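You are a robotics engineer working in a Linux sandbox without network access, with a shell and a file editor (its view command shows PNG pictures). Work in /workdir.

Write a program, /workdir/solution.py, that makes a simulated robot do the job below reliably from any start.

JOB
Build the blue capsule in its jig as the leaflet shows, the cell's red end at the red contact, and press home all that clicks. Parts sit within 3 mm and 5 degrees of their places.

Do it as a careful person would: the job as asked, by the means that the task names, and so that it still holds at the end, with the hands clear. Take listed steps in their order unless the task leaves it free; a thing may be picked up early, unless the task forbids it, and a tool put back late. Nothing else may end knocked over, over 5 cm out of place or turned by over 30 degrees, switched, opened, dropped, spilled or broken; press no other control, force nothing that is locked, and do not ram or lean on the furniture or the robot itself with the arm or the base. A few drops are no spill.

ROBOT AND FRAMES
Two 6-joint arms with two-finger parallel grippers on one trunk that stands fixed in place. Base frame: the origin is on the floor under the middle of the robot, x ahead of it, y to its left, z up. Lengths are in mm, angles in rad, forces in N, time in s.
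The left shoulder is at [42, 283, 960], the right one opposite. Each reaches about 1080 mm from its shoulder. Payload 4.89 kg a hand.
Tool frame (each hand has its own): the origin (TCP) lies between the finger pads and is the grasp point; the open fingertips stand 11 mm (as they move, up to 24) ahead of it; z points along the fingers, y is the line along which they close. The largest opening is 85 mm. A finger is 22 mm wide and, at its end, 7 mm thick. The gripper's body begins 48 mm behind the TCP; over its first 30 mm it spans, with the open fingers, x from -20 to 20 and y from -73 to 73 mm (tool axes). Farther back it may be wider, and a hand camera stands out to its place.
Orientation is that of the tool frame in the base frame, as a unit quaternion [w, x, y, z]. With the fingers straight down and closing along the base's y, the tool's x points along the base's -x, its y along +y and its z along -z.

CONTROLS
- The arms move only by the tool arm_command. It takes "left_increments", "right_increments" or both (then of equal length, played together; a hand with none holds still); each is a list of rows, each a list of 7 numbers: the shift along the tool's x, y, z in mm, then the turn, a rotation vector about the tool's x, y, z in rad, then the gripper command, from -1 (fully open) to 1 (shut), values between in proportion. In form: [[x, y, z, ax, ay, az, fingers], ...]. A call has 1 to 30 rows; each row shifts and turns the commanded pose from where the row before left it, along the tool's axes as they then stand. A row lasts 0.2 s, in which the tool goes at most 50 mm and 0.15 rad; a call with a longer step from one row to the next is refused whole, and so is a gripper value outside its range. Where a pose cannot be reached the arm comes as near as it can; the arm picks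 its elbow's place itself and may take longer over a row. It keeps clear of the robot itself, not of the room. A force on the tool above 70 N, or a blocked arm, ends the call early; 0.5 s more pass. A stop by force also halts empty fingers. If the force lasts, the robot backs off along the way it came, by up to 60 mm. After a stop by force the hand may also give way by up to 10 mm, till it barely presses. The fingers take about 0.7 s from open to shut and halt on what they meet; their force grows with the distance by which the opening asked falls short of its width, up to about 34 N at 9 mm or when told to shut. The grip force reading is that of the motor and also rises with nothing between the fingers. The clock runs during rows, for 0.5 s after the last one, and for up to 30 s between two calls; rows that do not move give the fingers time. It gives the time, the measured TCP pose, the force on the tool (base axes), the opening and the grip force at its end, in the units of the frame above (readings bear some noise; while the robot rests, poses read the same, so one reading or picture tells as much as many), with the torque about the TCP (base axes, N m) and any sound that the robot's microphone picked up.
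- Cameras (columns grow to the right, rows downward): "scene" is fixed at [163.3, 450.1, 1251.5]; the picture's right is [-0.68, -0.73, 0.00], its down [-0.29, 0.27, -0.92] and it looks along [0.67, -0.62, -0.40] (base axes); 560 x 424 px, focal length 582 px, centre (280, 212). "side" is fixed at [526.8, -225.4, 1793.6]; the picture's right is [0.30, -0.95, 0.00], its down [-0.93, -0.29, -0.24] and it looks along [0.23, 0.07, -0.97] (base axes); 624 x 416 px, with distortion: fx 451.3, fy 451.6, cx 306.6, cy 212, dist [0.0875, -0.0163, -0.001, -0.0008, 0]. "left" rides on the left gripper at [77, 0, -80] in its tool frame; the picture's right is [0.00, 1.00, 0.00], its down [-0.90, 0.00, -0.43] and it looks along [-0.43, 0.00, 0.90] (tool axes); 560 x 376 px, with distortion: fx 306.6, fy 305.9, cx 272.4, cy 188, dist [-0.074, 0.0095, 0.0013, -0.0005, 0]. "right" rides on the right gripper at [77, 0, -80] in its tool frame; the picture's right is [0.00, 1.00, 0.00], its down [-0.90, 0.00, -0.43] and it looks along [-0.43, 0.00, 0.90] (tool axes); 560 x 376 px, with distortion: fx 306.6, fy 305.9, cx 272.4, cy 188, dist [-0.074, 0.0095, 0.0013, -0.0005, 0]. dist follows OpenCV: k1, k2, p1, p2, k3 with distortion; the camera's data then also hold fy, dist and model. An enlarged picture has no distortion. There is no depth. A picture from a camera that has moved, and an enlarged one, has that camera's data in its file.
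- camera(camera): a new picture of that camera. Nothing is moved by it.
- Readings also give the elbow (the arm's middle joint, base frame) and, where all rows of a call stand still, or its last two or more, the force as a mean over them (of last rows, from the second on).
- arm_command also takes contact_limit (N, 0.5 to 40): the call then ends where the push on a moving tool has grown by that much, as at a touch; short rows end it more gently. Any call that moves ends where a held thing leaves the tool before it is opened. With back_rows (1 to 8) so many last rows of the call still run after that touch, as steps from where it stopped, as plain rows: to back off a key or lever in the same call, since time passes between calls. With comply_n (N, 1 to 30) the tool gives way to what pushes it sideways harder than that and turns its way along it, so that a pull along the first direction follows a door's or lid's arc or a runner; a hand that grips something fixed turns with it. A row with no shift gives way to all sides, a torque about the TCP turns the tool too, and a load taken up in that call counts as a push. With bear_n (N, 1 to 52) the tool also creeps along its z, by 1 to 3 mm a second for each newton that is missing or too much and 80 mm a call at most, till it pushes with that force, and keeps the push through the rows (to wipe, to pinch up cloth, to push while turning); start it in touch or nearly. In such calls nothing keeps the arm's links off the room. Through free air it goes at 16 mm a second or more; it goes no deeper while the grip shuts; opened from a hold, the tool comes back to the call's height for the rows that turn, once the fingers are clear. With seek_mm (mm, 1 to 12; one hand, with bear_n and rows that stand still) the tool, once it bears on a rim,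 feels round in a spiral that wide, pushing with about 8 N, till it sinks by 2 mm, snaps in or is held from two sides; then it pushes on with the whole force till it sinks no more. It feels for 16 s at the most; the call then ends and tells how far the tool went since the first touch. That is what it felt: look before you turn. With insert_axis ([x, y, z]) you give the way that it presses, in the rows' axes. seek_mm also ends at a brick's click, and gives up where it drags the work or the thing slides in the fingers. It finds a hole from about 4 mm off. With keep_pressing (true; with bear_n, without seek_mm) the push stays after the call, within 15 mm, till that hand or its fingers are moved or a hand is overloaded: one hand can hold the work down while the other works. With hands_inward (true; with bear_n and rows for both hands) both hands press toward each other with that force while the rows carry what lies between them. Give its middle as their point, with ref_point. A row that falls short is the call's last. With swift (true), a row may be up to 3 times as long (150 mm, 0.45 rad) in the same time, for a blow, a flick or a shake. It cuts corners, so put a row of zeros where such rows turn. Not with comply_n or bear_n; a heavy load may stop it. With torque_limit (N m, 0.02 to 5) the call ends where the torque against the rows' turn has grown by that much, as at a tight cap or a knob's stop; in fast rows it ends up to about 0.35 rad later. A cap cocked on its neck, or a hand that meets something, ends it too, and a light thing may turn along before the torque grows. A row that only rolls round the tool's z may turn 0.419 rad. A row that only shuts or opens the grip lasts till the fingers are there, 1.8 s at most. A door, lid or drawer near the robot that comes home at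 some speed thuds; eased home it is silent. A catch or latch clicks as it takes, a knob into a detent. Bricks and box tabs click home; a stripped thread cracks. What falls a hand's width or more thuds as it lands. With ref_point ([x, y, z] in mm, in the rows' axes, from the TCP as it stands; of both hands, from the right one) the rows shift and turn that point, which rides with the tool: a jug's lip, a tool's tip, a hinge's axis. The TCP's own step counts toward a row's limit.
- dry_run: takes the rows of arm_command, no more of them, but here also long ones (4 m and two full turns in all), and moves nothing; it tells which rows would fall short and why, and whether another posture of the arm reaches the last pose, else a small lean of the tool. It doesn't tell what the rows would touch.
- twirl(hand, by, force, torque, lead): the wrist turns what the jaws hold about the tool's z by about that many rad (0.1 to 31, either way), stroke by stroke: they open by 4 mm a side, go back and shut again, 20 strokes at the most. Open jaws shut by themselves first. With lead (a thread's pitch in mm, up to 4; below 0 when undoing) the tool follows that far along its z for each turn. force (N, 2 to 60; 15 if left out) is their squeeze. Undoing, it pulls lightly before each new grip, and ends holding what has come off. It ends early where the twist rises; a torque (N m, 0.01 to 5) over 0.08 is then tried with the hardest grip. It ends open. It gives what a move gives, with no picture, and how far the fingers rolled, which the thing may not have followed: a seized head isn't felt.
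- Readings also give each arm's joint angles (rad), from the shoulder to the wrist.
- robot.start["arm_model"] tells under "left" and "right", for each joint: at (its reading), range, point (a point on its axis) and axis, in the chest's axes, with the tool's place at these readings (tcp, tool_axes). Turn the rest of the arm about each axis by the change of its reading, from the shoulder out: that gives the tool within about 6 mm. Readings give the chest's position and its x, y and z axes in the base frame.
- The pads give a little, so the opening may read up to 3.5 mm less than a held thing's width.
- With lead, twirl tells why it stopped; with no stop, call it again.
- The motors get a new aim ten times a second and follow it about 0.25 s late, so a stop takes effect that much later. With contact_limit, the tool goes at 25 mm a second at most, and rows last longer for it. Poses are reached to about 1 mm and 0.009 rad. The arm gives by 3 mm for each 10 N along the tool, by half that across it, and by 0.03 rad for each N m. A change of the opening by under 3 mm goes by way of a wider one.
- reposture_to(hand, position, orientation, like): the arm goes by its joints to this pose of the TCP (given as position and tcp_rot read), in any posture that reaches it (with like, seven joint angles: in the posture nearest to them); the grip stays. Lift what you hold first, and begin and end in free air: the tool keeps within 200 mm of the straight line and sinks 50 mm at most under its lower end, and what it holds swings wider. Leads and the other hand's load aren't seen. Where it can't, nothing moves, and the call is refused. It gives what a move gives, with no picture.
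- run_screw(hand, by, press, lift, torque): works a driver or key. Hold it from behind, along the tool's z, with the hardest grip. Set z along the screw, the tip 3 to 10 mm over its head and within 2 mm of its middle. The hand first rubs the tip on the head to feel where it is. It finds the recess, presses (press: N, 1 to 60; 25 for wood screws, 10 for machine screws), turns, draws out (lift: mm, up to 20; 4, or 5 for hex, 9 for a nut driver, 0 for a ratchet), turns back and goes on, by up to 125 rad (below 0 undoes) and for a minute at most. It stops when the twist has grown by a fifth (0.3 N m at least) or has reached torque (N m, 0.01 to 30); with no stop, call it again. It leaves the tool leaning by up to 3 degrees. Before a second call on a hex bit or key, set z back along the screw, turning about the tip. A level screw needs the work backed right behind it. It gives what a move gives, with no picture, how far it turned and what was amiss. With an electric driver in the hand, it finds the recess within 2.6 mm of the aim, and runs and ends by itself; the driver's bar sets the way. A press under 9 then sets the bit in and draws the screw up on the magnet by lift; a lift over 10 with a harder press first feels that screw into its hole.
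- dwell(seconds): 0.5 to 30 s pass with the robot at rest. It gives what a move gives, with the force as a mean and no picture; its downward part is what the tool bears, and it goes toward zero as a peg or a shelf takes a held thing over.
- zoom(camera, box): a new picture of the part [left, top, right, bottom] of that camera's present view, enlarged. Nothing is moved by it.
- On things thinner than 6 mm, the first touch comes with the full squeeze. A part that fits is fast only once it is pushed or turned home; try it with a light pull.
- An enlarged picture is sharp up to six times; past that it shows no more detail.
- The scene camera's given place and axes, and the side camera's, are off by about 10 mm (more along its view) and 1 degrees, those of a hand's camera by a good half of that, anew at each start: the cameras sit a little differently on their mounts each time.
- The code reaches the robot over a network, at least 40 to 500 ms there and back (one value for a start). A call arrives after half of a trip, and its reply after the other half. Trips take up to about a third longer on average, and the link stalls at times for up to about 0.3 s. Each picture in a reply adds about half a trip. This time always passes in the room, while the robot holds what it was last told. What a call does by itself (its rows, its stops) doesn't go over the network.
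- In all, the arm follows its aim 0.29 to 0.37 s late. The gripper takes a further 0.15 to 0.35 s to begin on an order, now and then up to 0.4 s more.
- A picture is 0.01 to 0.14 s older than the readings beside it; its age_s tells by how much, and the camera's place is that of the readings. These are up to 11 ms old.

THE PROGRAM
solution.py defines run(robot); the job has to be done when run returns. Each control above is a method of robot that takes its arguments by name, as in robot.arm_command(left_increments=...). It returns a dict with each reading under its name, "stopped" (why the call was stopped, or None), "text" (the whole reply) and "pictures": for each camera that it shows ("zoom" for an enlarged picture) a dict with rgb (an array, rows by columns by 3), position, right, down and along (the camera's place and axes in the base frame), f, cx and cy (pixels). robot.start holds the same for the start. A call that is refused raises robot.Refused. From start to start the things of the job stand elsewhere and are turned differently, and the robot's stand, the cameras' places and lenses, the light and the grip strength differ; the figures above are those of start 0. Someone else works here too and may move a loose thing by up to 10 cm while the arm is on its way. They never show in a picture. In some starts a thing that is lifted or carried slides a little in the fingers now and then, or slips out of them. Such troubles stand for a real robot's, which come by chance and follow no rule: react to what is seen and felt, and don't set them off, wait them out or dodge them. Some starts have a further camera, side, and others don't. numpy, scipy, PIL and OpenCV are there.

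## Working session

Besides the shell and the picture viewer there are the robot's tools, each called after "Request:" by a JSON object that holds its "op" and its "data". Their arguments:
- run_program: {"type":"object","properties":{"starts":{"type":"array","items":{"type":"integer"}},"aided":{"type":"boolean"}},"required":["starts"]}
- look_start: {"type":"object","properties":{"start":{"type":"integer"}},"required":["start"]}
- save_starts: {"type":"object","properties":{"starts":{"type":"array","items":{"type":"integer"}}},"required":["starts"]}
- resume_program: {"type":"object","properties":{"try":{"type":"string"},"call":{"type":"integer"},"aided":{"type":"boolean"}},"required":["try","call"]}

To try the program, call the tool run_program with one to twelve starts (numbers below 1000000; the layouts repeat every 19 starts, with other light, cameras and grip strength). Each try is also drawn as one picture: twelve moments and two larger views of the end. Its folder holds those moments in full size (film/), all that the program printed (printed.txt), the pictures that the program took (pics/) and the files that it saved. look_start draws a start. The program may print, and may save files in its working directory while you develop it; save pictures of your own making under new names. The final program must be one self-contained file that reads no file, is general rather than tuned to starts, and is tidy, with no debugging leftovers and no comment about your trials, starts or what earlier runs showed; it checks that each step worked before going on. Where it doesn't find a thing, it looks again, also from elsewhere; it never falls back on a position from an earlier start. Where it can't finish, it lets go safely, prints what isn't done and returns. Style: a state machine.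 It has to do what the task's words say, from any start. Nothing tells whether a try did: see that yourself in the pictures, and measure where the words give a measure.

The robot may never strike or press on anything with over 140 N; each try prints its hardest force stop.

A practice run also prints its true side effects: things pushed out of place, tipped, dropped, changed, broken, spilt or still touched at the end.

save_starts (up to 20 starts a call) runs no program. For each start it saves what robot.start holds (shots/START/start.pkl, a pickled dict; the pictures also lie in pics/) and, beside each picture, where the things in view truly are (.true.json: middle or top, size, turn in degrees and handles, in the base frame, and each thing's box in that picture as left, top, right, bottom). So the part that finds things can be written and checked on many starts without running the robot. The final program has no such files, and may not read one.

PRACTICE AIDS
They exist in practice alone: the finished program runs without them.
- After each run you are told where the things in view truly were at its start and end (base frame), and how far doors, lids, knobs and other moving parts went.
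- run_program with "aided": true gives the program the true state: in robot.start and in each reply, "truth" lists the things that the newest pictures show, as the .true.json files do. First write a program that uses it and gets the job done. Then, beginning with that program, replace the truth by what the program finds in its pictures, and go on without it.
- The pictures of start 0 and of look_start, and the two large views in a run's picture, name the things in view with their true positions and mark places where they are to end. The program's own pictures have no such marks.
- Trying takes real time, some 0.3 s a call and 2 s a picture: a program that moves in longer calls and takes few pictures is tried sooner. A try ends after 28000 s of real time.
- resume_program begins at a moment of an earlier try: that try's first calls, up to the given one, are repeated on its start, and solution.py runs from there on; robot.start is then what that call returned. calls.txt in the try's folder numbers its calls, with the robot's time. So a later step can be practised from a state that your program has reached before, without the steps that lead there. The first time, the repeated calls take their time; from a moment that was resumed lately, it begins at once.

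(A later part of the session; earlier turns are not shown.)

```bash
cd /workdir && cat src/60_grasping.py src/65_handling.py src/28_kinds.py
```

```text
# --------------------------------------------------------------------- choosing a grasp

Plan = collections.namedtuple("Plan", "cost hand width pick goal slack", defaults=[None] * 5)
NO_PLAN = Plan(np.inf)
PICK_PLAY, RELEASE_PLAY = 8.0, 5.0  # how much wider than the part the fingers open
CRAMPED = {8: 0.15, 4: 0.5, 2: 1.5, 1: np.inf}  # what it costs to pass within so many mm of something


def way_out(tool):
    """The steepest direction in which the open fingers leave a part."""
    closing = tool[:3, 1]
    return unit(Z - closing * closing[2])


def stance_costs(hand, tools, openings, terrain, exact=True, gap=1.2):
    """How awkward these tool poses are; infinite where the hand can't be. Roughly, they cost less."""
    tilt, slope = angle_between(tools[:, :3, 2], -Z), np.abs(tools[:, 2, 1])
    costs = np.where((tilt < 1.15) & (slope < 0.7), 1.5 * tilt ** 2 + 3 * slope ** 2, np.inf)
    live = np.flatnonzero(np.isfinite(costs))
    if len(live):
        spare, roll = hand.spare_reach(shifted(tools[live], 30 * Z)), np.abs(hand.angles(tools[live])[3])
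        costs[live] += (np.where(spare > 8, 0.6 * np.maximum(1 - spare / 60, 0), np.inf)
                        + 0.03 * roll + 2 * np.maximum(roll - 2.5, 0))
    tips = np.concatenate([fingertip_points(opening, 3.3 if exact else 30) for opening in openings])
    live = np.flatnonzero(np.isfinite(costs))
    for batch in np.array_split(live, len(live) * len(tips) // 300000 + 1):
        points = apply(tools[batch], tips)
        for margin, cost in CRAMPED.items():
            tight = terrain.headroom(points, margin) < gap
            batch, points = batch[tight], points[tight]
            costs[batch] += cost
    live = np.flatnonzero(np.isfinite(costs))
    if len(live):
        body = body_points(max(openings))[np.s_[:] if exact else np.s_[::12]]
        costs[live[(terrain.headroom(apply(tools[live], body), 12) < 4)
                   | (terrain.headroom(hand.balls(tools[live]), 45) < 45)]] = np.inf
    return costs


def cheapest_grasp(hand, grasps, ends, terrain, to_beat):
    """The grasp that suits both ends of a carry. Each end is a choice of poses for the part.

    All pairings are costed roughly; only those that could be the best are looked at closely.
    """
    tools = [end[None] @ grasps.tools[:, None] for end in ends]
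    openings = [(grasps.width, grasps.width + play) for play in (PICK_PLAY, RELEASE_PLAY)]
    costs, live = [np.full(at.shape[:2], np.inf) for at in tools], grasps.costs < to_beat
    for table, at, opening in zip(costs, tools, openings):
        table[live] = stance_costs(hand, at[live].reshape(-1, 4, 4), opening, terrain, False).reshape(-1, at.shape[1])
        live &= np.isfinite(table.min(1))
    rough = [np.ones(table.shape, bool) for table in costs]
    while True:
        totals = grasps.costs + costs[0].min(1) + 1.5 * costs[1].min(1)
        leading = np.argsort(totals)[:min(40, np.sum(totals < to_beat))]
        if not len(leading):
            return NO_PLAN
        choices = [table[leading].argmin(1) for table in costs]
        first, pick, place = leading[0], choices[0][0], choices[1][0]
        if not rough[0][first, pick] and not rough[1][first, place]:
            return Plan(totals[first], hand, grasps.width, tools[0][first, pick],
                        ends[1][place] @ inverse(ends[0][pick]) @ ends[0][0], grasps.slack)
        for end, choice in enumerate(choices):
            new = rough[end][leading, choice]
            cells = leading[new], choice[new]
            costs[end][cells] = stance_costs(hand, tools[end][cells], openings[end], terrain)
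            rough[end][cells] = False


def plan_carry(hands, terrain, starts, goals, grasp_sets):
    """The easiest way for one of the hands to take a thing to one of the goals.

    The starts are the thing's pose and then those that are just like it.
    """
    best = NO_PLAN
    for hand, grasps in itertools.product(hands, grasp_sets):
        if len(grasps.tools):
            plan = cheapest_grasp(hand, grasps, (starts, goals), terrain, best.cost)
            best = plan if plan.hand else best
    return best


def resting_places(bench, hands, thing, ways_up):
    """Sets of poses for a thing, in these ways up, each on a roomy spot that the hands reach; the best first."""
    terrain, shape = bench.terrain(but=[thing]), thing.kind.shape
    bare = np.zeros(terrain.SIZE, np.uint8)
    cv2.fillConvexPoly(bare, (bench.table - terrain.CORNER)[:, ::-1].astype(np.int32), 1)
    bare[terrain.maps[0] > bench.level + 3] = 0
    spots = np.stack(grid(np.arange(600, 1000, 10), np.arange(-500, 500, 10), [bench.level]), -1)
    spare = cv2.distanceTransform(bare, cv2.DIST_L2, 5).take(terrain.cells(spots)) - min(shape.radius, 40)
    far = np.max([length((spots - hand.base)[:, :2]) for hand in hands], 0)
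    costs = np.where(spare > 8, 0.03 * np.maximum(65 - spare, 0) + 0.005 * np.maximum(far - 840, 0) + far / 2000, np.inf)
    poses = (spin(around(16)[:, None] * Z)[:, None] @ ways_up).reshape(-1, 4, 4)
    poses = shifted(poses, -np.c_[apply(poses, shape.middle)[:, :2], apply(poses, shape.corners)[..., 2].min(1)])
    while np.isfinite(costs.min()):
        spot = spots[costs.argmin()]
        fits = terrain.heights(apply(poses, shape.probes) + spot, 8).max(1) < bench.level + 3
        if fits.any():
            yield shifted(poses[fits], spot)
        costs[length(spots - spot) < (70 if fits.any() else 15)] = np.inf
# ------------------------------------------------------------------------ handling parts

def poking(points, axes):
    """Tool poses with these axes at which the shut fingertips stand 3 mm over these points."""
    tools = pose(points - axes[..., 2] * tip_length(0), axes)
    return shifted(tools, (points[..., 2] + 3 - apply(tools, fingertip_points(0, 30))[..., 2].min(1))[:, None] * Z)


class Fitter(Hand):
    """A hand that takes, fits and presses parts."""

    @property
    def load_at(self):
        return self.at @ self.load.at

    def holds(self):
        return self.load is not None and self.opening > max(self.load_width - 5, 2)

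    def fly(self, poses, opening=None):
        super().fly(poses, opening)
        if self.load and not self.holds():
            raise Trouble(f"the {self.load.kind.name} slipped out of the fingers")

    def tool_for(self, at):
        """The tool pose that puts the load at this pose."""
        return at @ inverse(self.load.at)

    def inspect(self, place, radius):
        """Close views of a place from several sides."""
        views, distance = [], max(190, 2.3 * radius)
        for slant in (0.95, 0.6, 0.35):
            self.go_and_see(place, [distance, distance + 70, distance + 160], lambda tools, sights: (
                np.abs(angle_between(sights, Z) - slant) + sameness(sights, views, place)))
            views.append(self.look(place, 2 * radius + 12))
        return views

    def clear_of(self, thing, tool):
        """The shift that takes the fingers from a grasp to just above the thing."""
        way = way_out(tool)
        rise = (apply(thing.at, thing.kind.shape.corners)[:, 2].max()
                - apply(tool, fingertip_points(30, 30))[:, 2].min())
        return way * (rise + 12) / way[2]

    def take(self, thing, plan):
        """From above a thing, goes down, grips it and lifts it."""
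        above = self.aim.copy()
        if not self.approach(plan.pick[:3, 3], 5):
            self.move(above, step=10)
            raise Trouble(f"the fingers met something beside the {thing.kind.name}")
        self.set_fingers(0)
        if not plan.width - plan.slack < self.opening < plan.width + 2:
            self.set_fingers(plan.width + PICK_PLAY)
            self.move(above, step=10)
            raise Trouble(f"the grip on the {thing.kind.name} failed")
        self.load, self.load_width = thing, min(plan.width, round(self.opening) + 2.0)
        self.bench.things.remove(thing)
        thing.at = inverse(self.at) @ thing.at
        thing.at[1, 3] -= apply(thing.at, np.array(thing.kind.hold.centre))[1]
        self.move(shifted(self.aim, 15 * Z), step=5)

    def gauge_load(self, views):
        """Fits the load's pose in the fingers to these views; it may have slid or turned there."""
        kind, expected = self.load.kind, self.load_at

        def judged(thing):
            """Whatever else it does, a held part stays midway between the pads."""
            held = inverse(self.at) @ kind.nearest(thing.at, expected, by_sight=True)
            astray = abs(apply(held, np.array(kind.hold.centre))[1]) + 15 * abs(held[1, 2] - self.load.at[1, 2])
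            return Thing(kind, held, thing.grade - 0.1 * max(astray - 2, 0))

        seen = judged(fitted(kind, views, expected, (3, 2, 1.2, 0.7, 0.4)))
        g0=seen.grade
        if seen.grade < SURE_GRADE:
            other = judged(recognise(kind, views, apply(expected, kind.shape.middle), 10, -np.inf))
            log('      searched', other.grade, kind.offset(other.at, self.load.at))
            seen = other if other.grade > seen.grade + 0.05 else seen
        log('    in hand', g0, seen.grade, kind.offset(seen.at, self.load.at))
        if seen.grade < 0.3:
            raise Trouble(f"the {kind.name} is not seen between the fingers")
        self.load.at = seen.at

    def handiest(self, goals):
        """Of these poses for the load, that which the hand takes most easily; None if it can't."""
        tools, width = self.tool_for(goals), self.load_width
        costs = stance_costs(self, tools, (width, width + RELEASE_PLAY), self.bench.terrain(), gap=0)
        costs += 0.3 * length(np.transpose(self.angles(tools)[1:]) - self.angles(self.aim)[1:])
        return goals[costs.argmin()] if np.isfinite(costs.min()) else None

    def back_off(self):
        """Goes straight up out of whatever is near. A load that is held fast down there is let go."""
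        self.set_fingers(self.asked_opening)
        lack = min(FLYING_HEIGHT - self.headroom(self.aim, [self.opening]), 80)
        if lack > 2 and self.feel(lack * Z, 14, step=5) and self.holds():
            self.release()

    def creep(self, height, force):
        """Lets the load sink to a height by steps that never push harder than this. Tells whether it did."""
        for _ in range(16):
            push = max(self.force[2], 0)
            if self.load_at[2, 3] < height or push > 0.85 * force or not self.holds():
                break
            self.follow([shifted(self.aim, -min((force - push) / STIFFNESS, 1.5) * Z)] * 3)
            log('      creep', self.load_at[:3,3]-height*Z, self.force)
        return self.load_at[2, 3] < height

    def seek(self, force, radius):
        """Bears down on the load and feels round with it till it sinks."""
        self.follow([self.aim] * 3, bear_n=force, seek_mm=radius, insert_axis=[*map(float, -self.aim[2, :3])])
        log('    seek', self.load_at[:3,3], self.force)

    def lower(self, goal, limit, step=2.0):
        """Lowers the load till it bears with this force. Gives its height above the goal."""
        self.feel((goal[2, 3] - self.load_at[2, 3] - 2 - 0.4 * limit) * Z, limit, step)
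        log('    lower', limit, self.load_at[:3,3]-goal[:3,3], 'F', self.force)
        return self.load_at[2, 3] - goal[2, 3]

    def release(self, play=RELEASE_PLAY):
        """Lets go of the load and draws the fingers off it."""
        thing, self.load.at = self.load, self.load_at
        self.load = None
        self.bench.things.append(thing)
        self.set_fingers(self.load_width + play)
        self.move(shifted(self.aim, self.clear_of(thing, self.aim)), step=6)

    def press(self, point, force):
        """Presses straight down on a point with the shut fingertips."""
        yaw, azimuth, slant = grid(around(12), around(8), [0, 0.2, 0.4, 0.6])
        tools = poking(point, axes_from(direction(yaw), -direction(azimuth, slant)))
        costs = stance_costs(self, tools, [0], self.bench.terrain()) + 2 * slant
        costs += 0.1 * np.abs(self.angles(tools)[3] - self.angles(self.aim)[3])
        if not np.isfinite(costs.min()):
            raise Trouble(f"the {self.name} hand can't get at the place to press")
        above = tools[costs.argmin()]
        self.travel(above, 0)
        self.feel(-(8 + 0.4 * force) * Z, force, step=1.5)
        log('    press', force, apply(self.at, fingertip_points(0, 30))[:, 2].min()-point[2], 'F', self.force)
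        self.move(shifted(above, 10 * Z), step=6)

    def rake(self, thing):
        """Slides a thing along a clear way, best toward the robot, with the shut fingertips behind it."""
        bench, outward = self.bench, azimuth_of(thing.middle - self.base)
        radius = thing.kind.shape.radius
        heading, slant, behind, side = grid(np.linspace(-1.5, 1.5, 9), [0, 0.4, 0.6, 0.8], np.arange(10, radius + 50, 4),
                                            [0, -0.3 * radius, 0.3 * radius])
        ways = -direction(outward + heading)
        middle = thing.middle - 0.3 * (thing.middle[2] - thing.lowest) * Z
        tools = poking(middle - behind[:, None] * ways + side[:, None] * np.cross(Z, ways),
                       axes_from(direction(outward + np.pi / 2), direction(outward, np.pi - slant)))
        costs = stance_costs(self, tools, [0], bench.terrain()) + 0.05 * behind + 0.02 * np.abs(side)
        terrain, spread = bench.terrain(but=[thing]), apply(thing.at, thing.kind.shape.probes[::3])
        strokes, free = np.zeros(len(tools)), np.flatnonzero(np.isfinite(costs))
        for stroke in range(10, 81, 10):
            shifts = stroke * ways[free]
            free = free[np.isfinite(stance_costs(self, shifted(tools[free], shifts), [0], terrain))
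                        & (terrain.heights(spread + shifts[:, None], 8).max(1) < thing.lowest + 3)
                        & bench.bears(thing.middle + shifts)]
            strokes[free] = stroke
        costs += np.where(strokes >= 30, -(1 + 4 * np.cos(heading)) * strokes / 80, np.inf)
        if not np.isfinite(costs.min()):
            bench.things.remove(thing)
            raise Trouble(f"there is no way to take the {thing.kind.name}")
        tool, way, stroke = (each[costs.argmin()] for each in (tools, ways, strokes))
        log('  rake', costs.min(), way, stroke, behind[costs.argmin()], slant[costs.argmin()])
        self.travel(shifted(tool, 30 * Z), 0)
        if self.approach(tool[:3, 3], 4):
            self.feel(stroke * way, 6, step=5)
            thing.at = shifted(thing.at, way * max(way @ (self.at - tool)[:3, 3] - 8, 0))
        self.move(shifted(self.aim, 30 * Z - 5 * way), step=6)
# ------------------------------------------------------------------------ kinds of part

Hold = collections.namedtuple("Hold", "centre halves azimuths")
# The slack is how much less than the width the opening may read once the fingers hold the thing.
Grasps = collections.namedtuple("Grasps", "tools width costs slack", defaults=[4.5])


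class Kind:
    """A sort of thing: its model, the turns that leave it the same, and where to grip it.

    The hold is a box or a cylinder of the model, with the directions to close on it from.
    Its rest is the way up in which it is built in.
    """

    def __init__(self, name, faces, paints, hold=None, turned=False, half_turn=None, most_lean=1.1, rest=pose()):
        self.name, self.paints, self.hold = name, paints, hold
        self.turned, self.most_lean, self.rest = turned, most_lean, rest
        self.round = turned or bool(hold) and len(hold.azimuths) > 4
        self.shape = Shape(faces)
        centre = hold.centre if hold else self.shape.middle
        self.flips = pose(centre) @ spin(np.pi * np.eye(3)) @ inverse(pose(centre))
        self.twins = np.array([pose()] + ([] if half_turn is None else [self.flips[np.argmax(half_turn)]]))
        spins = spin(around(24 if turned else 1)[:, None] * Z)
        self.symmetries = (self.twins[:, None] @ spins).reshape(-1, 4, 4)

    def nearest(self, at, other, by_sight=False):
        """Of the poses that are, or only look, just like this one, that which is turned most like the other."""
        twins = at @ self.twins
        if self.turned or by_sight and self.round:
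            twins = np.array([pose(twin[:3, 3], swing(other[:3, 2], twin[:3, 2]) @ other[:3, :3])
                              for twin in twins])
        return twins[np.argmax((twins[:, :3, :3] * other[:3, :3]).sum((1, 2)))]

    def offset(self, at, goal):
        """How far a pose's middle is from the goal's, and by what angle it is turned."""
        goal = self.nearest(goal, at)
        return (apply(at, self.shape.middle) - apply(goal, self.shape.middle),
                length(rotvec(at[:3, :3] @ goal[:3, :3].T)))

    def tilt(self, at):
        """By what angle a thing at this pose would have to be tipped to rest the right way up."""
        return angle_between((at @ self.symmetries @ inverse(self.rest))[:, :3, 2], Z).min()

    def alike(self, at, other, distance, angle):
        shift, twist = self.offset(at, other)
        return length(shift) < distance and twist < angle

    def turns(self):
        """Ways in which it might lie, to begin a search with."""
        if self.shape.radius > 60:
            return turn(around(40)[:, None] * Z)
        if self.round:
            ups = np.r_[all_directions(72), direction(around(24))]
            return np.array([swing(Z, up) for up in ups])
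        ups = np.r_[np.eye(3), -np.eye(3), direction(around(8), 0.5), direction(around(4), 1.05)]
        return np.concatenate([turn(around(18)[:, None] * Z) @ swing(up, Z) for up in ups])

    def grasps(self):
        """Sets of tool poses, in the model's frame, at which the pads have a good hold from above."""
        return [self.grasps_from(azimuth, inverse(self.rest)) for azimuth in self.hold.azimuths]

    def odd_grasps(self):
        """The same from the side and from below."""
        return [self.grasps_from(azimuth, spin(Y * np.pi / 2 * quarters) @ inverse(self.rest))
                for azimuth in self.hold.azimuths for quarters in (1, 2)]

    def grasps_from(self, azimuth, facing):
        flat = not self.round
        half_x, half_y, half_z = np.abs(turn(Z * azimuth * flat) @ self.hold.halves)
        tip = tip_length(2 * half_y)
        leans = np.arange(-6, 7) * np.radians(11.25)
        lean, depth, side = grid(leans[np.abs(leans) <= self.most_lean],
                                 np.arange(-half_z + 4, half_z + 8, max(1.1, half_z / 6)), np.arange(-12, 13, 3))
        tools = (facing @ spin(lean[:, None] * Y) @ pose(axes=axes_from(Y, -Z))
                 @ pose(side[:, None] * X + (depth - tip)[:, None] * Z))
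        face = np.stack(grid(np.linspace(-half_x, half_x, 15) * flat, [0], np.linspace(-half_z, half_z, 41)), -1)
        touch = apply(inverse(tools), face)
        beyond = np.abs(touch[..., ::2] - [0, tip - PAD_LENGTH / 2]) - [PAD_HALF_WIDTH, PAD_LENGTH / 2]
        covered = length(np.maximum(beyond + PAD_CORNER, 0)) < PAD_CORNER - 0.5
        count = np.maximum(covered.sum(1), 1)[:, None]
        middle = np.einsum("gn,gni->gi", covered, touch) / count
        span = np.sqrt(12 * (covered * length(touch - middle[:, None]) ** 2 / count).sum(1))
        bite = tip - middle[:, 2]
        costs = 12 / np.clip(span, 1, 16) + 5 / np.clip(bite, 1, 6) + 0.06 * np.abs(middle[:, 0]) + 0.02 * np.abs(side)
        tools = pose(self.hold.centre, turn(Z * azimuth)) @ tools
        good = np.flatnonzero((span > 4) & (bite > 2) & (np.abs(middle[:, 0]) < 8.5))
        good = good[self.clears(tools[good], 2 * half_y + 4)]
        return Grasps(tools[good], 2 * half_y, costs[good])

    def clears(self, tools, opening):
        """Whether the gripper, at these poses in the model's frame, keeps off the thing."""
        own = apply(inverse(tools), self.shape.probes)
        return ~np.any([(np.abs(apply(inverse(at), own)) < np.add(halves, 1)).all(-1).any(-1)
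                        for at, halves in finger_boxes(opening) + body_boxes(opening)], 0)

    def rough_grasps(self, at):
        """Grips from above across a thing as it lies. It may turn in them, so they only serve to move it."""
        yaw, lean, slope, side, depth = grid(around(24), [0, -0.4, 0.4, -0.8, 0.8], [0, -0.25, 0.25],
                                             np.linspace(-0.5, 0.5, 5), [-1, 2, 5])
        tools = (inverse(at) @ pose(apply(at, np.array(self.hold.centre)), turn(yaw[:, None] * Z))
                 @ pose(side[:, None] * self.shape.radius * X) @ spin(lean[:, None] * Y) @ spin(slope[:, None] * X)
                 @ pose(axes=axes_from(Y, -Z)) @ pose(depth[:, None] * Z))
        x, y, z = apply(inverse(tools), self.shape.probes).transpose(2, 0, 1)
        passed = (np.abs(x) < PAD_HALF_WIDTH + 1 + 15 * np.abs(lean[:, None])) & (z < 1)
        low, high = np.where(passed, y, 0).min(1), np.where(passed, y, 0).max(1)
        bite = np.minimum(PAD_HALF_WIDTH - np.abs(x), -z).max(1)
        widths = np.where(bite > 5, 3 * np.ceil((high - low) / 3), np.inf)
        wedge = np.ptp(np.where(passed & (x > -2), y, 0), axis=1) - np.ptp(np.where(passed & (x < 2), y, 0), axis=1)
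        costs = (1.5 * np.abs(side) + 0.3 * (5 - depth) + 3 * np.abs(slope) + 0.4 * np.abs(wedge)
                 + 4 * np.log(widths / widths.min()))
        for width in np.unique(widths[widths < 55]):
            same = np.flatnonzero(widths == width)
            centred = tools[same] @ pose((low + high)[same, None] / 2 * Y - tip_length(width) * Z)
            clear = self.clears(centred, width + 4)
            yield Grasps(centred[clear], float(width), costs[same[clear]], slack=width - 3)


LOWER_SHELL = Kind("lower shell", lower_shell_faces(), ["blue"])
CELL = Kind("cell", cell_faces(), ["green"], Hold((0, 0, 32.4), (8.95, 8.95, 11), [0]),
            turned=True, most_lean=0.8, rest=spin(Y * np.pi / 2))
SENSOR = Kind("sensor", sensor_faces(), ["brass", "gloss black"], Hold((0, 0, 17), (10.95, 10.95, 16), [0]), turned=True)
CARTRIDGE = Kind("drying cartridge", cartridge_faces(), ["orange", "white"], Hold((0, 0, 18), (7, 7, 17), [0]),
                 turned=True, half_turn=X)
BUFFER = Kind("rubber buffer", buffer_faces(), ["black"], Hold((0, 0, 18), (11.5, 11.5, 17.5), [0]),
              turned=True, half_turn=X)
BOARD = Kind("logger board", board_faces(), ["green"], Hold((-23.06, 0, 7.6), (9.65, 8.7, 6.1), around(4)))
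RADIO = Kind("radio module", radio_faces(), ["red"], Hold((0, 0, 11.2), (9.8, 7.3, 5.25), around(4)))
BEEPER = Kind("beeper module", beeper_faces(), ["black"], Hold((0, 0, 10.7), (6.97, 6.97, 4.4), around(12) / 2),
              half_turn=Z)
UPPER_SHELL = Kind("upper shell", upper_shell_faces(), ["blue"], Hold((0, 0, 8), (14, 28.75, 8), [0]),
                   half_turn=Z, most_lean=0.65)
PIN = Kind("push pin", pin_faces(), ["grey"], Hold((0, 0, 17.9), (6.96, 6.96, 3.6), [0]), turned=True)
BUNG = Kind("rubber bung", bung_faces(), ["black"], Hold((0, 0, 10.1), (9.47, 9.47, 3.4), [0]), turned=True)
BLOCKS = [Kind("kitting block", box("black", 0, 0, x, y, 0, 18)[:-1] + patch("slate", 0, 0, 18, x, y), ["slate"],
               half_turn=Z) for x, y in ((75, 70), (85, 95))]
SHELL_HULL = Shape(loft("blue", capsule_rings(LOWER_WALL)), 2)
JIG = Kind("jig", jig_faces(), ["steel"])
PARTS = [CELL, SENSOR, CARTRIDGE, BUFFER, BOARD, RADIO, BEEPER, UPPER_SHELL, PIN, BUNG]
```

```bash
cd /workdir && cat src/30_vision.py; sed -n 1,45p src/20_shapes.py; cat src/25_models.py; cat dev/harness.py dev/full.py
```

```text
# ---------------------------------------------------------------------------- pictures

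VIEW_SLIP = 0.0006  # rad by which a whole picture may be off, as the arm is not quite stiff
PLAIN, SHADY = (1.0,), (1.0, 0.6, 0.35)  # how brightly things are lit in the open, and in the fingers or the shell


class Camera:
    """A hand camera.

    Calibration finds its error, which is how it truly sits on its mount, and its offset,
    by which the readings of its arm differ from those of the other.
    """

    def __init__(self, picture):
        self.size = np.array(picture["rgb"].shape[1::-1], float)
        self.focal = picture["f"]
        self.centre = np.array([picture["cx"], picture["cy"]])
        self.bulge = np.asarray(picture.get("dist", (0, 0)))[:2]
        self.error, self.offset = pose(), np.zeros(3)
        self.table_colour = np.median(picture["rgb"], (0, 1))

    @property
    def mount(self):
        return CAMERA_MOUNT @ self.error

    def box(self, tool, point, span):
        """The part of the picture that shows a point and span mm round it."""
        seen = apply(inverse(tool @ self.mount), point)
        ray = seen[:2] / seen[2]
        ray = ray * (1 + self.bulge[0] * (ray @ ray) + self.bulge[1] * (ray @ ray) ** 2)
        half = self.size / 2 * np.clip(span * self.focal / seen[2] / self.size[1], 1 / 6, 1)
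        middle = np.clip(self.centre + self.focal * ray, half, self.size - half)
        return np.r_[np.maximum(middle - half, 0), np.minimum(middle + half, self.size)]


def tool_pose(picture):
    return pose(picture["position"], axes_from(picture["down"], picture["along"])) @ inverse(CAMERA_MOUNT)


def likeness(tones, paint):
    """From 0 to 1: how well these tones fit a paint, or an array of paints."""
    off, line = (tones - SHADES[paint]) / SPREADS[paint], ((GLARES - SHADES) / SPREADS)[paint]
    along, span = dot(off, line), dot(line, line)
    share = np.clip(along / span, 0, 1)
    miss = (dot(off, off) - share * (2 * along - share * span)) / 10
    return 1 / (1 + miss * miss * miss)


class View:
    """One undistorted picture of a hand camera. Its screens are triangles that hide things."""

    def __init__(self, camera, picture, screens):
        self.camera, self.picture, self.tool = camera, picture, tool_pose(picture)
        self.hands = self.screens = screens
        self.focal = picture["f"]
        self.size = np.array(picture["rgb"].shape[1::-1])
        self.centre = np.array([picture["cx"], picture["cy"]]) - 0.5
        self.image = cv2.GaussianBlur(picture["rgb"].astype(np.uint16) * 256, (0, 0), 0.7)
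        self.lights = PLAIN
        self.gauge_exposure()

    def gauge_exposure(self):
        """Where much of the table shows, its brightness tells how the picture was exposed."""
        self.exposure = 1.0
        tones = self.tones(self.image[::6, ::6].reshape(-1, 3) / np.float32(256))
        table = likeness(tones * np.float32([0.9, 1, 1]), PAINT["table"]) > 0.5
        if table.mean() > 0.15:
            self.exposure = float(np.exp(np.percentile(tones[table, 0], 60)))

    @property
    def at(self):
        return shifted(self.tool @ self.camera.mount, self.camera.offset)

    @property
    def eye(self):
        return self.at[:3, 3]

    def pixels(self, points):
        seen = apply(inverse(self.at), points)
        return self.centre + self.focal * seen[..., :2] / np.maximum(seen[..., 2:], 1)

    def rays(self, pixels):
        flat = (np.asarray(pixels, float) - self.centre) / self.focal
        return unit(np.concatenate([flat, np.ones_like(flat[..., :1])], -1)) @ self.at[:3, :3].T

    def on_level(self, pixels, height):
        rays = self.rays(pixels)
        return self.eye + rays * (height - self.eye[2]) / np.minimum(rays[..., 2:], -1e-3)

    def inside(self, pixels):
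        return ((pixels > 3) & (pixels < self.size - 4)).all(-1)

    def shows(self, points):
        """Which points lie in the picture with nothing known in front of them."""
        pixels = self.pixels(points)
        a, b, c = self.pixels(self.screens.reshape(-1, 3)).reshape(-1, 3, 2).transpose(1, 0, 2)
        near = ((np.minimum(np.minimum(a, b), c) < pixels.max(0, initial=0))
                & (np.maximum(np.maximum(a, b), c) > pixels.min(0, initial=np.inf))).all(1)
        return self.inside(pixels) & ~hidden(points - self.eye, self.screens[near] - self.eye, 1.0)

    def colours(self, pixels):
        return cv2.remap(self.image, pixels.astype(np.float32), None, cv2.INTER_LINEAR,
                         borderMode=cv2.BORDER_REPLICATE) / np.float32(256)

    def tones(self, colours):
        logs = np.log((colours / np.float32(self.exposure * self.camera.table_colour) + 0.08) / 1.08)
        return logs @ np.array([[1 / 3, 1, 0], [1 / 3, -1, -1], [1 / 3, 0, 1]], np.float32)

    def fits(self, colours, *paints):
        """How well these colours fit each of the paints, in whichever light suits them best."""
        tones = self.tones(np.stack([colours / np.float32(light) for light in self.lights]))
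        return [likeness(tones, paint).max(0) for paint in paints]


# ----------------------------------------------------------------------------- fitting

class Trace:
    """A shape's visible edges in one view, each matched with an edge of the picture."""

    def __init__(self, shape, view, at, most=320):
        self.shape, self.view = shape, view
        index, shown, weight = shape.edges_from(apply(inverse(at), view.eye), most)
        clear = view.shows(apply(at, shape.edge_points[index]))
        self.share = clear.mean() if len(clear) else 0.0
        self.index, self.shown, self.weight = index[clear], shown[clear], weight[clear]
        self.points = shape.edge_points[self.index]
        self.paints = np.where(self.shown, shape.edge_paints[self.index], PAINT["any"])
        self.slip = np.zeros(2)

    def match(self, at, reach):
        """Seeks the best edge up to reach mm to either side of each sample."""
        view, points = self.view, apply(at, self.points)
        pixels = view.pixels(points)
        along = unit(view.pixels(points + 0.1 * self.shape.tangents[self.index] @ at[:3, :3].T) - pixels)
        self.across = along[:, ::-1] * [-1, 1]
        pixels += self.slip
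        self.per_mm = view.focal / length(points.mean(0) - view.eye)
        self.reach = max(reach * self.per_mm, 2.0)
        steps = np.arange(-int(self.reach) - 4, int(self.reach) + 5)
        lines = pixels[:, None] + steps[:, None] * self.across[:, None]
        colours = sum(view.colours(lines + side * along[:, None]) for side in (-1.5, 0, 1.5)) / 3
        tones = view.tones(colours)
        light = (colours / 255) ** 2
        slope = length(light[:, 2:] - light[:, :-2])
        before, here, after = slope[:, 1:-3], slope[:, 2:-2], slope[:, 3:-1]
        change = length((tones[:, 4:-2] - tones[:, 2:-4]) * np.float32([1, 1.5, 1.5])) ** 2
        score = change / (change + 0.05 ** 2) * (0.6 + 0.4 * change / (change + 0.25 ** 2))
        score *= (here >= before) & (here > after)
        beside = np.s_[:, :-6], np.s_[:, 6:]
        for side, fits in enumerate(view.fits(colours, *self.paints.T[..., None])):
            rim = (self.paints[:, side] != PAINT["any"]) & ~self.shown[:, 1 - side]
            score *= (0.1 + 0.9 * fits[beside[side]]) * (1 - 0.3 * fits[beside[1 - side]] * rim[:, None])
        best = np.argmax(score * np.exp(-(steps[3:-3] / self.reach) ** 2), 1)
        row = np.arange(len(best))
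        before, here, after = before[row, best], here[row, best], after[row, best]
        self.offset = steps[3:-3][best] + np.clip(
            (after - before) / np.maximum(4 * here - 2 * before - 2 * after, 1e-6), -0.5, 0.5)
        self.found = pixels + self.offset[:, None] * self.across
        self.score = score[row, best]

    def equations(self, at, pivot):
        """Misses in pixels, their weights, and their slopes by the pose and by the camera."""
        view, camera = self.view, self.view.at
        points = apply(at, self.points)
        seen = apply(inverse(camera), points)
        flat = view.focal * seen[:, :2] / seen[:, 2:]
        miss = dot(flat + view.centre - self.found, self.across)
        slope = np.c_[self.across * view.focal, -dot(flat, self.across)] / seen[:, 2:]
        outer = slope @ camera[:3, :3].T
        weight = self.weight * self.score / (1 + ((miss + self.across @ self.slip) / (0.35 * self.reach)) ** 2)
        return (miss, weight, np.c_[outer, np.cross(points - pivot, outer)],
                np.c_[-slope, -np.cross(seen, slope)])

    def support(self):
        """The share of the edges that the picture bears out."""
        near = np.abs(self.offset) < max(1.2, 0.35 * self.per_mm)
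        return np.average(near * np.minimum(self.score / 0.2, 1), weights=self.weight)


def nudged(at, step, pivot):
    return pose(pivot + step[:3], turn(step[3:6])) @ pose(-pivot) @ at


def traces_of(shape, views, at, most=320):
    traces = [Trace(shape, view, at, most) for view in views]
    return [trace for trace in traces if len(trace.index) >= 8]


def refine(shape, views, at, reaches=(3, 2, 1.2, 0.7, 0.4), loose=(20, 20, 20, 1, 1, 1), cameras=(),
           least_share=0.0):
    """Fits a pose, and the errors of these cameras, to the pictures' edges.

    loose tells how far the pose may be off. Gives the pose and the share of edges found,
    which counts less where the views together show less than least_share of the outline.
    """
    first, traces = at, []
    for number, reach in enumerate(reaches):
        if number % 2 == 0 and (number + 1 < len(reaches) or not traces):
            traces = traces_of(shape, views, at, 600 if cameras else 320)
        if not traces:
            return at, 0.0
        for trace in traces:
            trace.match(at, reach)
        for _ in range(3):
            pivot = apply(at, shape.middle)
            gone = [pivot - apply(first, shape.middle), rotvec(at[:3, :3] @ first[:3, :3].T)]
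            spread = [loose]
            for camera in cameras:
                gone += [camera.error[:3, 3], rotvec(camera.error[:3, :3])]
                spread.append([5, 5, 10, 0.01, 0.01, 0.01])
            normal = np.diag(1 / np.concatenate(spread) ** 2)
            pull, slips = normal @ np.concatenate(gone), []
            for trace in traces:
                miss, weight, by_pose, by_camera = trace.equations(at, pivot)
                slopes = np.hstack([by_pose] + [by_camera * (camera is trace.view.camera) for camera in cameras])
                terms = np.c_[slopes, miss, trace.across]
                sums = terms.T @ (terms * weight[:, None]) / trace.reach ** 2
                slips.append(np.linalg.solve(sums[-2:, -2:] + np.eye(2) / (VIEW_SLIP * trace.view.focal) ** 2,
                                             sums[-2:, :-2]))
                sums = sums[:-2, :-2] - sums[:-2, -2:] @ slips[-1]
                normal += sums[:-1, :-1]
                pull += sums[:-1, -1]
            step = -np.linalg.solve(normal, pull)
            for trace, slip in zip(traces, slips):
                trace.slip = -slip @ np.r_[step, 1]
            at = nudged(at, step, pivot)
            for camera, own in zip(cameras, step[6:].reshape(-1, 6)):
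                camera.error = camera.error @ pose(own[:3], turn(own[3:6]))
    for trace in traces:
        trace.match(at, 0.5)
    shares = np.array([trace.share for trace in traces])
    return at, float(shares @ [trace.support() for trace in traces] / max(shares.sum(), least_share))


def anchor(view, shape, at):
    """Shifts a view so that a thing whose pose is known lies where it should. Gives its support."""
    trace = Trace(shape, view, at, 1500)
    if len(trace.index) < 25:
        return 0.0
    for reach in (1.5, 1.0, 0.6, 0.4):
        trace.match(at, reach)
        for _ in range(3):
            miss, weight, _, _ = trace.equations(at, at[:3, 3])
            weighted = trace.across.T * weight
            trace.slip = -np.linalg.solve(weighted @ trace.across + 0.3 * np.eye(2), weighted @ miss)
    trace.match(at, 0.5)
    if trace.support() > 0.4:
        view.centre = view.centre + trace.slip
    return trace.support()


def colour_fit(shape, views, at):
    """The share of a shape's visible surface that has the right colour; less where a main paint is lacking."""
    fits, counts = np.zeros((2, len(PAINT)))
    for view in views:
        index = shape.surface_from(apply(inverse(at), view.eye), 200)
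        index = index[view.shows(apply(at, shape.points[index]))]
        if len(index):
            colours, paints = view.colours(view.pixels(apply(at, shape.points[index]))[None])[0], shape.paints[index]
            fits += np.bincount(paints, view.fits(colours, paints)[0], len(PAINT))
            counts += np.bincount(paints, minlength=len(PAINT))
    main = counts > 0.12 * counts.sum()
    return float(np.min(0.3 + fits[main] / counts[main], initial=fits.sum() / (counts.sum() + 1)))


# --------------------------------------------------------------------------- searching

class Patch:
    """What a view shows round one place, as coarse maps of edges and paints to score poses by."""

    SIZE = 128
    BLURS = (4.0, 2.2, 1.2)

    def __init__(self, view, place, half_span):
        self.at = pose(view.eye, axes_from(view.at[:3, 1], place - view.eye))
        self.focal = np.float32(length(place - view.eye) * self.SIZE / 2 / half_span)
        rows, columns = (np.indices((2 * self.SIZE,) * 2) + 0.5 - self.SIZE) / (2 * self.focal)
        rays = np.stack([columns, rows, np.ones_like(rows)], -1)
        points = apply(self.at, rays * length(place - view.eye))
        colours = cv2.resize(view.colours(view.pixels(points)), (self.SIZE,) * 2, interpolation=cv2.INTER_AREA)
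        clear = view.shows(points[4::8, 4::8].reshape(-1, 3)).reshape(self.SIZE // 4, -1)
        clear = np.kron(clear, np.ones((4, 4), np.float32))
        self.paints = np.stack(view.fits(colours, *PAINT.values())) * clear + 0.5 * (1 - clear)
        field = self.edge_field(view.tones(colours)) * clear[..., None]
        self.edges = [cv2.GaussianBlur(field, (0, 0), blur) * 2.5 * blur for blur in self.BLURS]

    @staticmethod
    def edge_field(tones):
        """Thin edges as vectors of twice their angle, so that both senses count alike."""
        smooth = cv2.GaussianBlur(tones * np.float32([1, 1.5, 1.5]), (0, 0), 0.7)
        across, down = (cv2.Scharr(smooth, cv2.CV_32F, *order) / 32 for order in ((1, 0), (0, 1)))
        field = np.stack([dot(across, across) - dot(down, down), 2 * dot(across, down)], -1)
        nearby = cv2.GaussianBlur(length(field), (0, 0), 2.0) * 5.5
        return field / (nearby + 0.025 ** 2)[..., None]

    def scores(self, shape, poses, level):
        """For each pose, how well its edges and how well its paints fit."""
        seen = (inverse(self.at) @ poses).astype(np.float32)
        sight = -np.einsum("nij,ni->nj", seen[:, :3, :3], apply(seen, shape.middle))
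        points, tangents, weights, paints = (array[np.argmax(sight @ SIGHT_LINES.T, 1)]
                                             for array in shape.sketches)
        points = seen[:, :3, :3] @ points + seen[:, :3, 3:]
        pixels = np.clip(points[:, :2] / points[:, 2:] * self.focal + self.SIZE // 2, 0, self.SIZE - 1)
        columns, rows = pixels.astype(np.int32).transpose(1, 0, 2)
        cells, count = rows * self.SIZE + columns, weights.shape[1]
        x, y = (seen[:, :2, :3] @ tangents).transpose(1, 0, 2)
        field = self.edges[level].reshape(-1, 2).take(cells[:, :count], 0)
        edges = (field[..., 0] * (y * y - x * x) - field[..., 1] * 2 * x * y) / (x * x + y * y + 1e-4)
        return (dot(np.clip(edges, 0, 1), weights),
                self.paints.take(paints * self.SIZE ** 2 + cells[:, count:]).mean(1))


def search(shape, patches, turns, place, doubt, floor, keep):
    """Likely poses of a shape within about doubt mm of a place, best first, with their scores.

    A pose for each of the turns climbs by random trials; the worse half drops out each round.
    """
    random = np.random.default_rng(0)
    turns = np.resize(turns, (max(len(turns), 96), 3, 3))
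    middles, budget = np.tile(place, (len(turns), 1)), max(4 * len(turns), 1200)
    hull = thinned(shape.corners, 40) - shape.middle
    for level, share in ((0, 1), (0, 0.5), (0, 0.3), (1, 0.2), (1, 0.12), (1, 0.08), (2, 0.05), (2, 0.03)):
        steps = random.normal(size=(2, len(turns), max(budget // len(turns), 4), 3))
        steps[:, :, 0] = 0
        tilt = min(0.6 * np.sqrt(share), 0.25) * min(1, 12 / shape.radius) * (share < 1)
        new_middles = (middles[:, None] + steps[0] * share * doubt * 0.6).reshape(-1, 3)
        new_turns = (turn(steps[1] * tilt) @ turns[:, None]).reshape(-1, 3, 3)
        poses = pose(new_middles - new_turns @ shape.middle, new_turns)
        edges, paints = np.mean([patch.scores(shape, poses, level) for patch in patches], 0)
        sunk = np.maximum(floor - 2 - new_middles[:, 2] - (new_turns[:, 2] @ hull.T).min(1), 0)
        scores = ((0.1 + edges) * paints / (1 + sunk / 10)).reshape(len(turns), -1)
        best = np.arange(len(turns)) * scores.shape[1] + scores.argmax(1)
        best = best[np.argsort(-scores.max(1))[:len(turns) if share == 1 else max(len(turns) // 2, keep)]]
        middles, turns = new_middles[best], new_turns[best]
    return poses[best], scores.ravel()[best]
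# ------------------------------------------------------------------------ solid models

# A tone is a colour against the table's: log brightness, log red/green, log blue/green.
# Each paint has its tone in shade, its tone in glare, and the spread round the line between them.
PAINTS = {
    "any": ((0, 0, 0), (1, 0, 0), (99, 99, 99)),
    "table": ((-0.05, 0, 0), (0.05, 0, 0), (0.09, 0.015, 0.02)),
    "blue": ((-1.1, -0.2, 0.78), (-0.5, -0.12, 0.52), (0.35, 0.07, 0.12)),
    "green": ((-0.85, -0.52, -0.27), (-0.35, -0.26, -0.1), (0.25, 0.065, 0.1)),
    "red": ((-0.85, 0.75, -0.03), (-0.25, 0.42, 0.03), (0.25, 0.105, 0.08)),
    "orange": ((-1.05, 0.46, -0.5), (-0.25, 0.36, -0.42), (0.22, 0.07, 0.09)),
    "brass": ((-0.85, 0.05, -0.35), (0.3, 0.025, -0.27), (0.2, 0.035, 0.075)),
    "black": ((-2.1, -0.01, 0), (-1.05, -0.01, 0.04), (0.14, 0.035, 0.06)),
    "gloss black": ((-2.1, -0.01, 0), (-0.7, -0.02, 0.08), (0.14, 0.035, 0.06)),
    "grey": ((-0.85, -0.02, 0), (-0.3, -0.03, 0.05), (0.085, 0.018, 0.035)),
    "slate": ((-1.1, -0.04, 0.08), (-0.58, -0.05, 0.1), (0.12, 0.03, 0.05)),
    "white": ((-0.45, -0.01, 0), (0.15, -0.02, 0.08), (0.15, 0.035, 0.05)),
    "chalk": ((-0.75, -0.01, 0), (0.15, -0.02, 0.08), (0.15, 0.035, 0.05)),
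    "steel": ((-0.5, -0.03, 0), (0.2, -0.02, 0.05), (0.18, 0.06, 0.1)),
}
SHADES, GLARES, SPREADS = np.array(list(PAINTS.values()), np.float32).transpose(1, 0, 2)
PAINT = {name: index for index, name in enumerate(PAINTS)}
SIGHT_LINES = all_directions(200)


def outline(half_x, half_y, radius):
    """The corners of a rounded rectangle, a circle or a rectangle, counterclockwise."""
    if half_x == half_y == radius:
        return direction(around(32))[:, :2] * radius * 1.003
    steps = np.linspace(0, np.pi / 2, 9) if radius else np.zeros(1)
    corners = np.array([[1, 1], [-1, 1], [-1, -1], [1, -1]]) * [half_x - radius, half_y - radius]
    return np.concatenate([corner + radius * direction(steps + index * np.pi / 2)[:, :2]
                           for index, corner in enumerate(corners)])


def loft(paint, rings, at=pose(), closed=True):
    """Painted faces over rings (z, half x, half y, corner radius[, paint from here on])."""
    loops, faces = [], []
    for z, half_x, half_y, radius, *next_paint in rings:
        corners = outline(half_x, half_y, radius)
        loops.append(apply(at, np.c_[corners, np.full(len(corners), z)]))
        if len(loops) > 1:
            low, high = loops[-2:]
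            faces += [(np.array([low[i - 1], low[i], high[i], high[i - 1]]), paint)
                      for i in range(len(low))]
# -------------------------------------------------------------------- the things of the job
# Each model stands upright on its origin. The lower shell's x runs toward its red contact.

POST_X, PILLAR_XS, PILLAR_Y = 74.2, (-52.1, 4.0), 15.45
SENSOR_X, CARTRIDGE_X = 28.6, 52.1
FLOOR_Z, RIM_Z, PILLAR_Z = 2.9, 26.0, 27.0
RADIO_SOCKET, BEEPER_SOCKET, SOCKET_Z = (2.0, 0.0), (26.0, 2.0), 8.0
LEG_ROOTS = np.stack(grid([-3, 3], [0], np.linspace(3.6, 5.4, 5)), -1)


def capsule_rings(profile):
    return [(z, 100 - inset, 28.75 - inset, 23.75 - inset) for z, inset in profile]


LOWER_WALL = [(0, 8), (1.1, 4), (4, 1.1), (8, 0), (RIM_Z, 0)]


def lower_shell_faces():
    faces = loft("blue", capsule_rings(LOWER_WALL + [(RIM_Z, 2), (8, 2), (5.1, 3), (3, 5.1), (FLOOR_Z, 8)]))
    for side in (-1, 1):
        faces += lathe("blue", [(FLOOR_Z, 5.5), (46.6, 5.5), (47, 5.1), (47, 3.9), (45.8, 2.76), (35, 2.76)],
                       side * POST_X)
        faces += box("blue", side * 96.6, 0, 1, 4.5, 18, 31.4)
        for x in (-66.5, 66.5):
            faces += box("blue", x, side * 25.3, 4.5, 1, 18, 31.4)
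        for x in PILLAR_XS:
            faces += lathe("blue", [(FLOOR_Z, 2.95), (PILLAR_Z, 2.95)], x, side * PILLAR_Y)
            faces += box("blue", x, side * 10.9, 3, 1.47, FLOOR_Z, 19)
    for x in PILLAR_XS:
        faces += lathe("blue", [(PILLAR_Z, 1.56), (30.7, 1.56), (32.5, 0.6)], x, -PILLAR_Y)
        faces += box("blue", x, 0, 3, 9.4, FLOOR_Z, 6)
    for x, bore in ((SENSOR_X, 11.42), (CARTRIDGE_X, 7.43)):
        faces += lathe("blue", [(FLOOR_Z, bore + 1.6), (13.8, bore + 1.6), (13.8, bore + 0.8), (13, bore),
                                (FLOOR_Z, bore)], x, closed=False)
    return (faces + box("red", 10.15, 0, 1.31, 5, FLOOR_Z, 20.2) + box("red", 10.88, 0, 0.58, 5, 20.21, 24)
            + box("steel", -58.98, 0, 0.58, 5, FLOOR_Z, 24))


def jig_faces():
    faces = box("steel", 0, 0, 124, 54, -8, 0)
    for end in (-1, 1):
        faces += box("white", end * 104.2, 0, 3.9, 12, 0, 17)
        for side in (-1, 1):
            faces += box("white", end * 62, side * 33.2, 11, 3.9, 0, 17)
            faces += lathe("steel", [(0, 4.5), (3, 3)], end * 116, side * 46)
    return faces


def upper_shell_faces():
    fillet = [(16 + 10 * np.sin(a), 10 - 10 * np.cos(a)) for a in np.linspace(0, np.pi / 2, 5)]
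    faces = loft("blue", capsule_rings([(20, 4), (16, 2), (0, 2), (0, 0)] + fillet))
    for x, radius in ((-POST_X, 3.05), (0, 6.4), (POST_X, 3.05)):
        faces += patch("any", x, 0, 26, radius)
    return faces


def board_faces():
    return (box("green", 0, 0, 37, 20, 0, 1.5) + box("steel", -23.06, 0, 9.65, 8.7, 1.5, 13.7)
            + patch("any", -29.1, -PILLAR_Y, 1.5, 1.86) + patch("any", 27.0, -PILLAR_Y, 1.5, 1.86)
            + box("white", *RADIO_SOCKET, 9.84, 6.75, 1.5, SOCKET_Z)
            + box("white", *BEEPER_SOCKET, 6.82, 6.82, 1.5, SOCKET_Z))


def radio_faces():
    blade = [(0, 0.7, 0.2, 0), (1.4, 2, 0.58, 0), (5.9, 2, 0.58, 0)]
    return (box("red", 0, 0, 9.8, 7.3, 5.9, 16.45) + patch("white", 0, -5.2, 16.45, 8, 0.93)
            + loft("steel", blade, pose([5, 0, 0])) + loft("steel", blade, pose([-5, 0, 0], turn(Z * np.pi / 2))))


def beeper_faces():
    leg = [(0, 0.3), (1.5, 0.76), (5.8, 0.76)]
    return (lathe("black", [(5.8, 6.67), (6.1, 6.97), (15, 6.97), (15.6, 6.37)])
            + patch("steel", 0, 0, 15.6, 1.27) + lathe("steel", leg, -3) + lathe("steel", leg, 3))


def cell_faces():
    return (lathe("green", [(0, 8.35), (0.6, 8.95), (53.4, 8.95, "red"), (64.2, 8.95, "green"), (64.8, 8.35)])
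            + patch("steel", 0, 0, 64.8, 4))


def sensor_faces():
    return lathe("brass", [(0, 9.95), (1, 10.95), (33, 10.95), (34, 9.95)]) + patch("gloss black", 0, 0, 34, 7.05)


def cartridge_faces():
    return lathe("chalk", [(0, 6), (1, 7), (12, 7, "orange"), (24, 7, "chalk"), (35, 7), (36, 6)])


def buffer_faces():
    return lathe("black", [(34.5, 5.9), (1.5, 5.9), (0, 7.4), (0, 11.1), (0.4, 11.5), (35.6, 11.5),
                           (36, 11.1), (36, 7.4), (34.5, 5.9)], closed=False)


def pin_faces():
    return lathe("grey", [(0, 1.5), (1.2, 2.46), (13.7, 2.46), (13.7, 6.4), (14.25, 6.96), (21.3, 6.96), (22.3, 6)])


def bung_faces():
    return lathe("black", [(0, 4.75), (1.3, 5.85), (5.57, 5.85), (5.57, 8.3), (6.75, 9.47), (13.37, 9.47),
                           (14.57, 8.27)])
# ---- dev harness
import pickle,time,io,sys,resource,traceback
np.set_printoptions(suppress=True,precision=2,linewidth=200)
_G=globals(); _calls=[0]; _log=None
def log(*a):
    global _log
    if _log is None: _log=open('log.txt','w')
    _log.write(f'[{_calls[0]}] '+' '.join(f'{x:.2f}' if isinstance(x,(float,np.floating)) else str(x).replace('np.float64','').replace('array','') for x in a)+'\n'); _log.flush()
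def pstr(at): return f"{at[:3,3].round(1)} yaw {np.degrees(azimuth_of(at[:3,0])):.1f} tilt {np.degrees(angle_between(at[:3,2],Z)):.1f}"
def _named():
    d={k:v for k,v in _G.items() if isinstance(v,(Kind,type)) and not k.startswith('_')}
    d.update(B0=BLOCKS[0],B1=BLOCKS[1]); return d
class _P(pickle.Pickler):
    def persistent_id(s,o):
        if isinstance(o,_Robot): return 'robot'
        if isinstance(o,Terrain): return 'none'
        if isinstance(o,(Kind,type)):
            for k,v in _named().items():
                if v is o: return k
def save(name,o):
    with open(name,'wb') as f: _P(f).dump(o)
def restore(name,robot=None):
    class U(pickle.Unpickler):
        def persistent_load(s,k): return robot if k=='robot' else None if k=='none' else _named()[k]
    o=U(open(name,'rb')).load(); j=o[0] if isinstance(o,tuple) else o
    if hasattr(j,'bench'): j.bench.drawn=None,None
    return o
class _Robot:
    def __init__(s,r): s.r=r; s.start=r.start; s.Refused=r.Refused
    def __getattr__(s,k):
        def f(**kw):
            _calls[0]+=1; out=getattr(s.r,k)(**kw)
            if k!='zoom':
                extra=[l for l in out['text'].split('\n') if not l.startswith(('left_','right_','clock','chest','left joints','right joints'))]
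                if out.get('stopped') or any(e.strip() for e in extra): log('   reply',{a:b for a,b in kw.items() if 'incr' not in a},' / '.join(extra).replace(': the force on the tool changed by as much as was asked; the commanded pose now lies on the row\'s line, as far along as the tool got','')[:400])
            return out if k in('zoom','camera') else dict(out,pictures={})
        return f
def draw(view,items,gamma=.7):
    im=np.ascontiguousarray(((view.picture['rgb'][...,::-1]/255.)**gamma*255).astype('uint8'))
    for shape,at in items:
        t=Trace(shape,view,at,500)
        if len(t.index)<2: continue
        t.match(at,.5)
        good=(np.abs(t.offset)<max(1.2,.35*t.per_mm))&(t.score>.1)
        for p,g in zip(view.pixels(apply(at,t.points)),good):
            cv2.circle(im,tuple((p*8).astype(int)),6,(0,255,255) if g else (255,0,255),-1,cv2.LINE_AA,3)
    return im
def shots(name,views,items):
    if not views: return
    cv2.imwrite(f'v{_calls[0]:04d}_{name}.jpg',np.hstack([cv2.resize(draw(v,items),(560,376)) for v in views]))
def keep(name,j,views):
    import copy
    vs=[copy.copy(v) for v in views]
    for v in vs: v.image=None; v.screens=None; v.hands=v.hands.astype('f4')
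    save(f'k{_calls[0]:04d}_{name}.pkl',(j,vs))
def kept(f):
    j,vs=restore(f)
    for v in vs: v.image=cv2.GaussianBlur(v.picture["rgb"].astype(np.uint16) * 256, (0, 0), 0.7); v.screens=v.hands
    return j,vs
def drive(j,state,until=None):
    try:
        while state:
            log('STATE',state.__name__,len(j.built),'cpu %.0f'%time.process_time(),'clock',max(h.reply['clock'] for h in j.hands))
            if state.__name__ not in ('look_round','calibrate'): j.overviews={}
            for h in j.hands: h.reply=dict(h.reply,pictures={})
            save(f's{_calls[0]:04d}.pkl',(j,state.__name__))
            if until and until(j,state): break
            try: state=state()
            except (Trouble,j.right.robot.Refused) as t: state=j.after_trouble(state,t)
    except Exception: log(traceback.format_exc()); print("CRASH")
def ticket():
    import os
        try: os.mkdir(f'/workdir/dev/tickets/{n}'); return n
        except FileExistsError: pass
_restore=restore
def restore(name,robot=None):
    o=_restore(name,robot); j=o[0] if isinstance(o,tuple) else o
    if isinstance(j,Job) and 'done' not in j.__dict__: b=j.__dict__.pop('built'); j.done=b+[None]*(12-len(b))
    return o
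def run(robot):
    j=Job(_Robot(robot)); drive(j,j.look_round,lambda j,s:j.troubles>5 or j.right.reply['clock']>2500)
    log('END',len(j.built),resource.getrusage(0).ru_maxrss); print('built',len(j.built))
```

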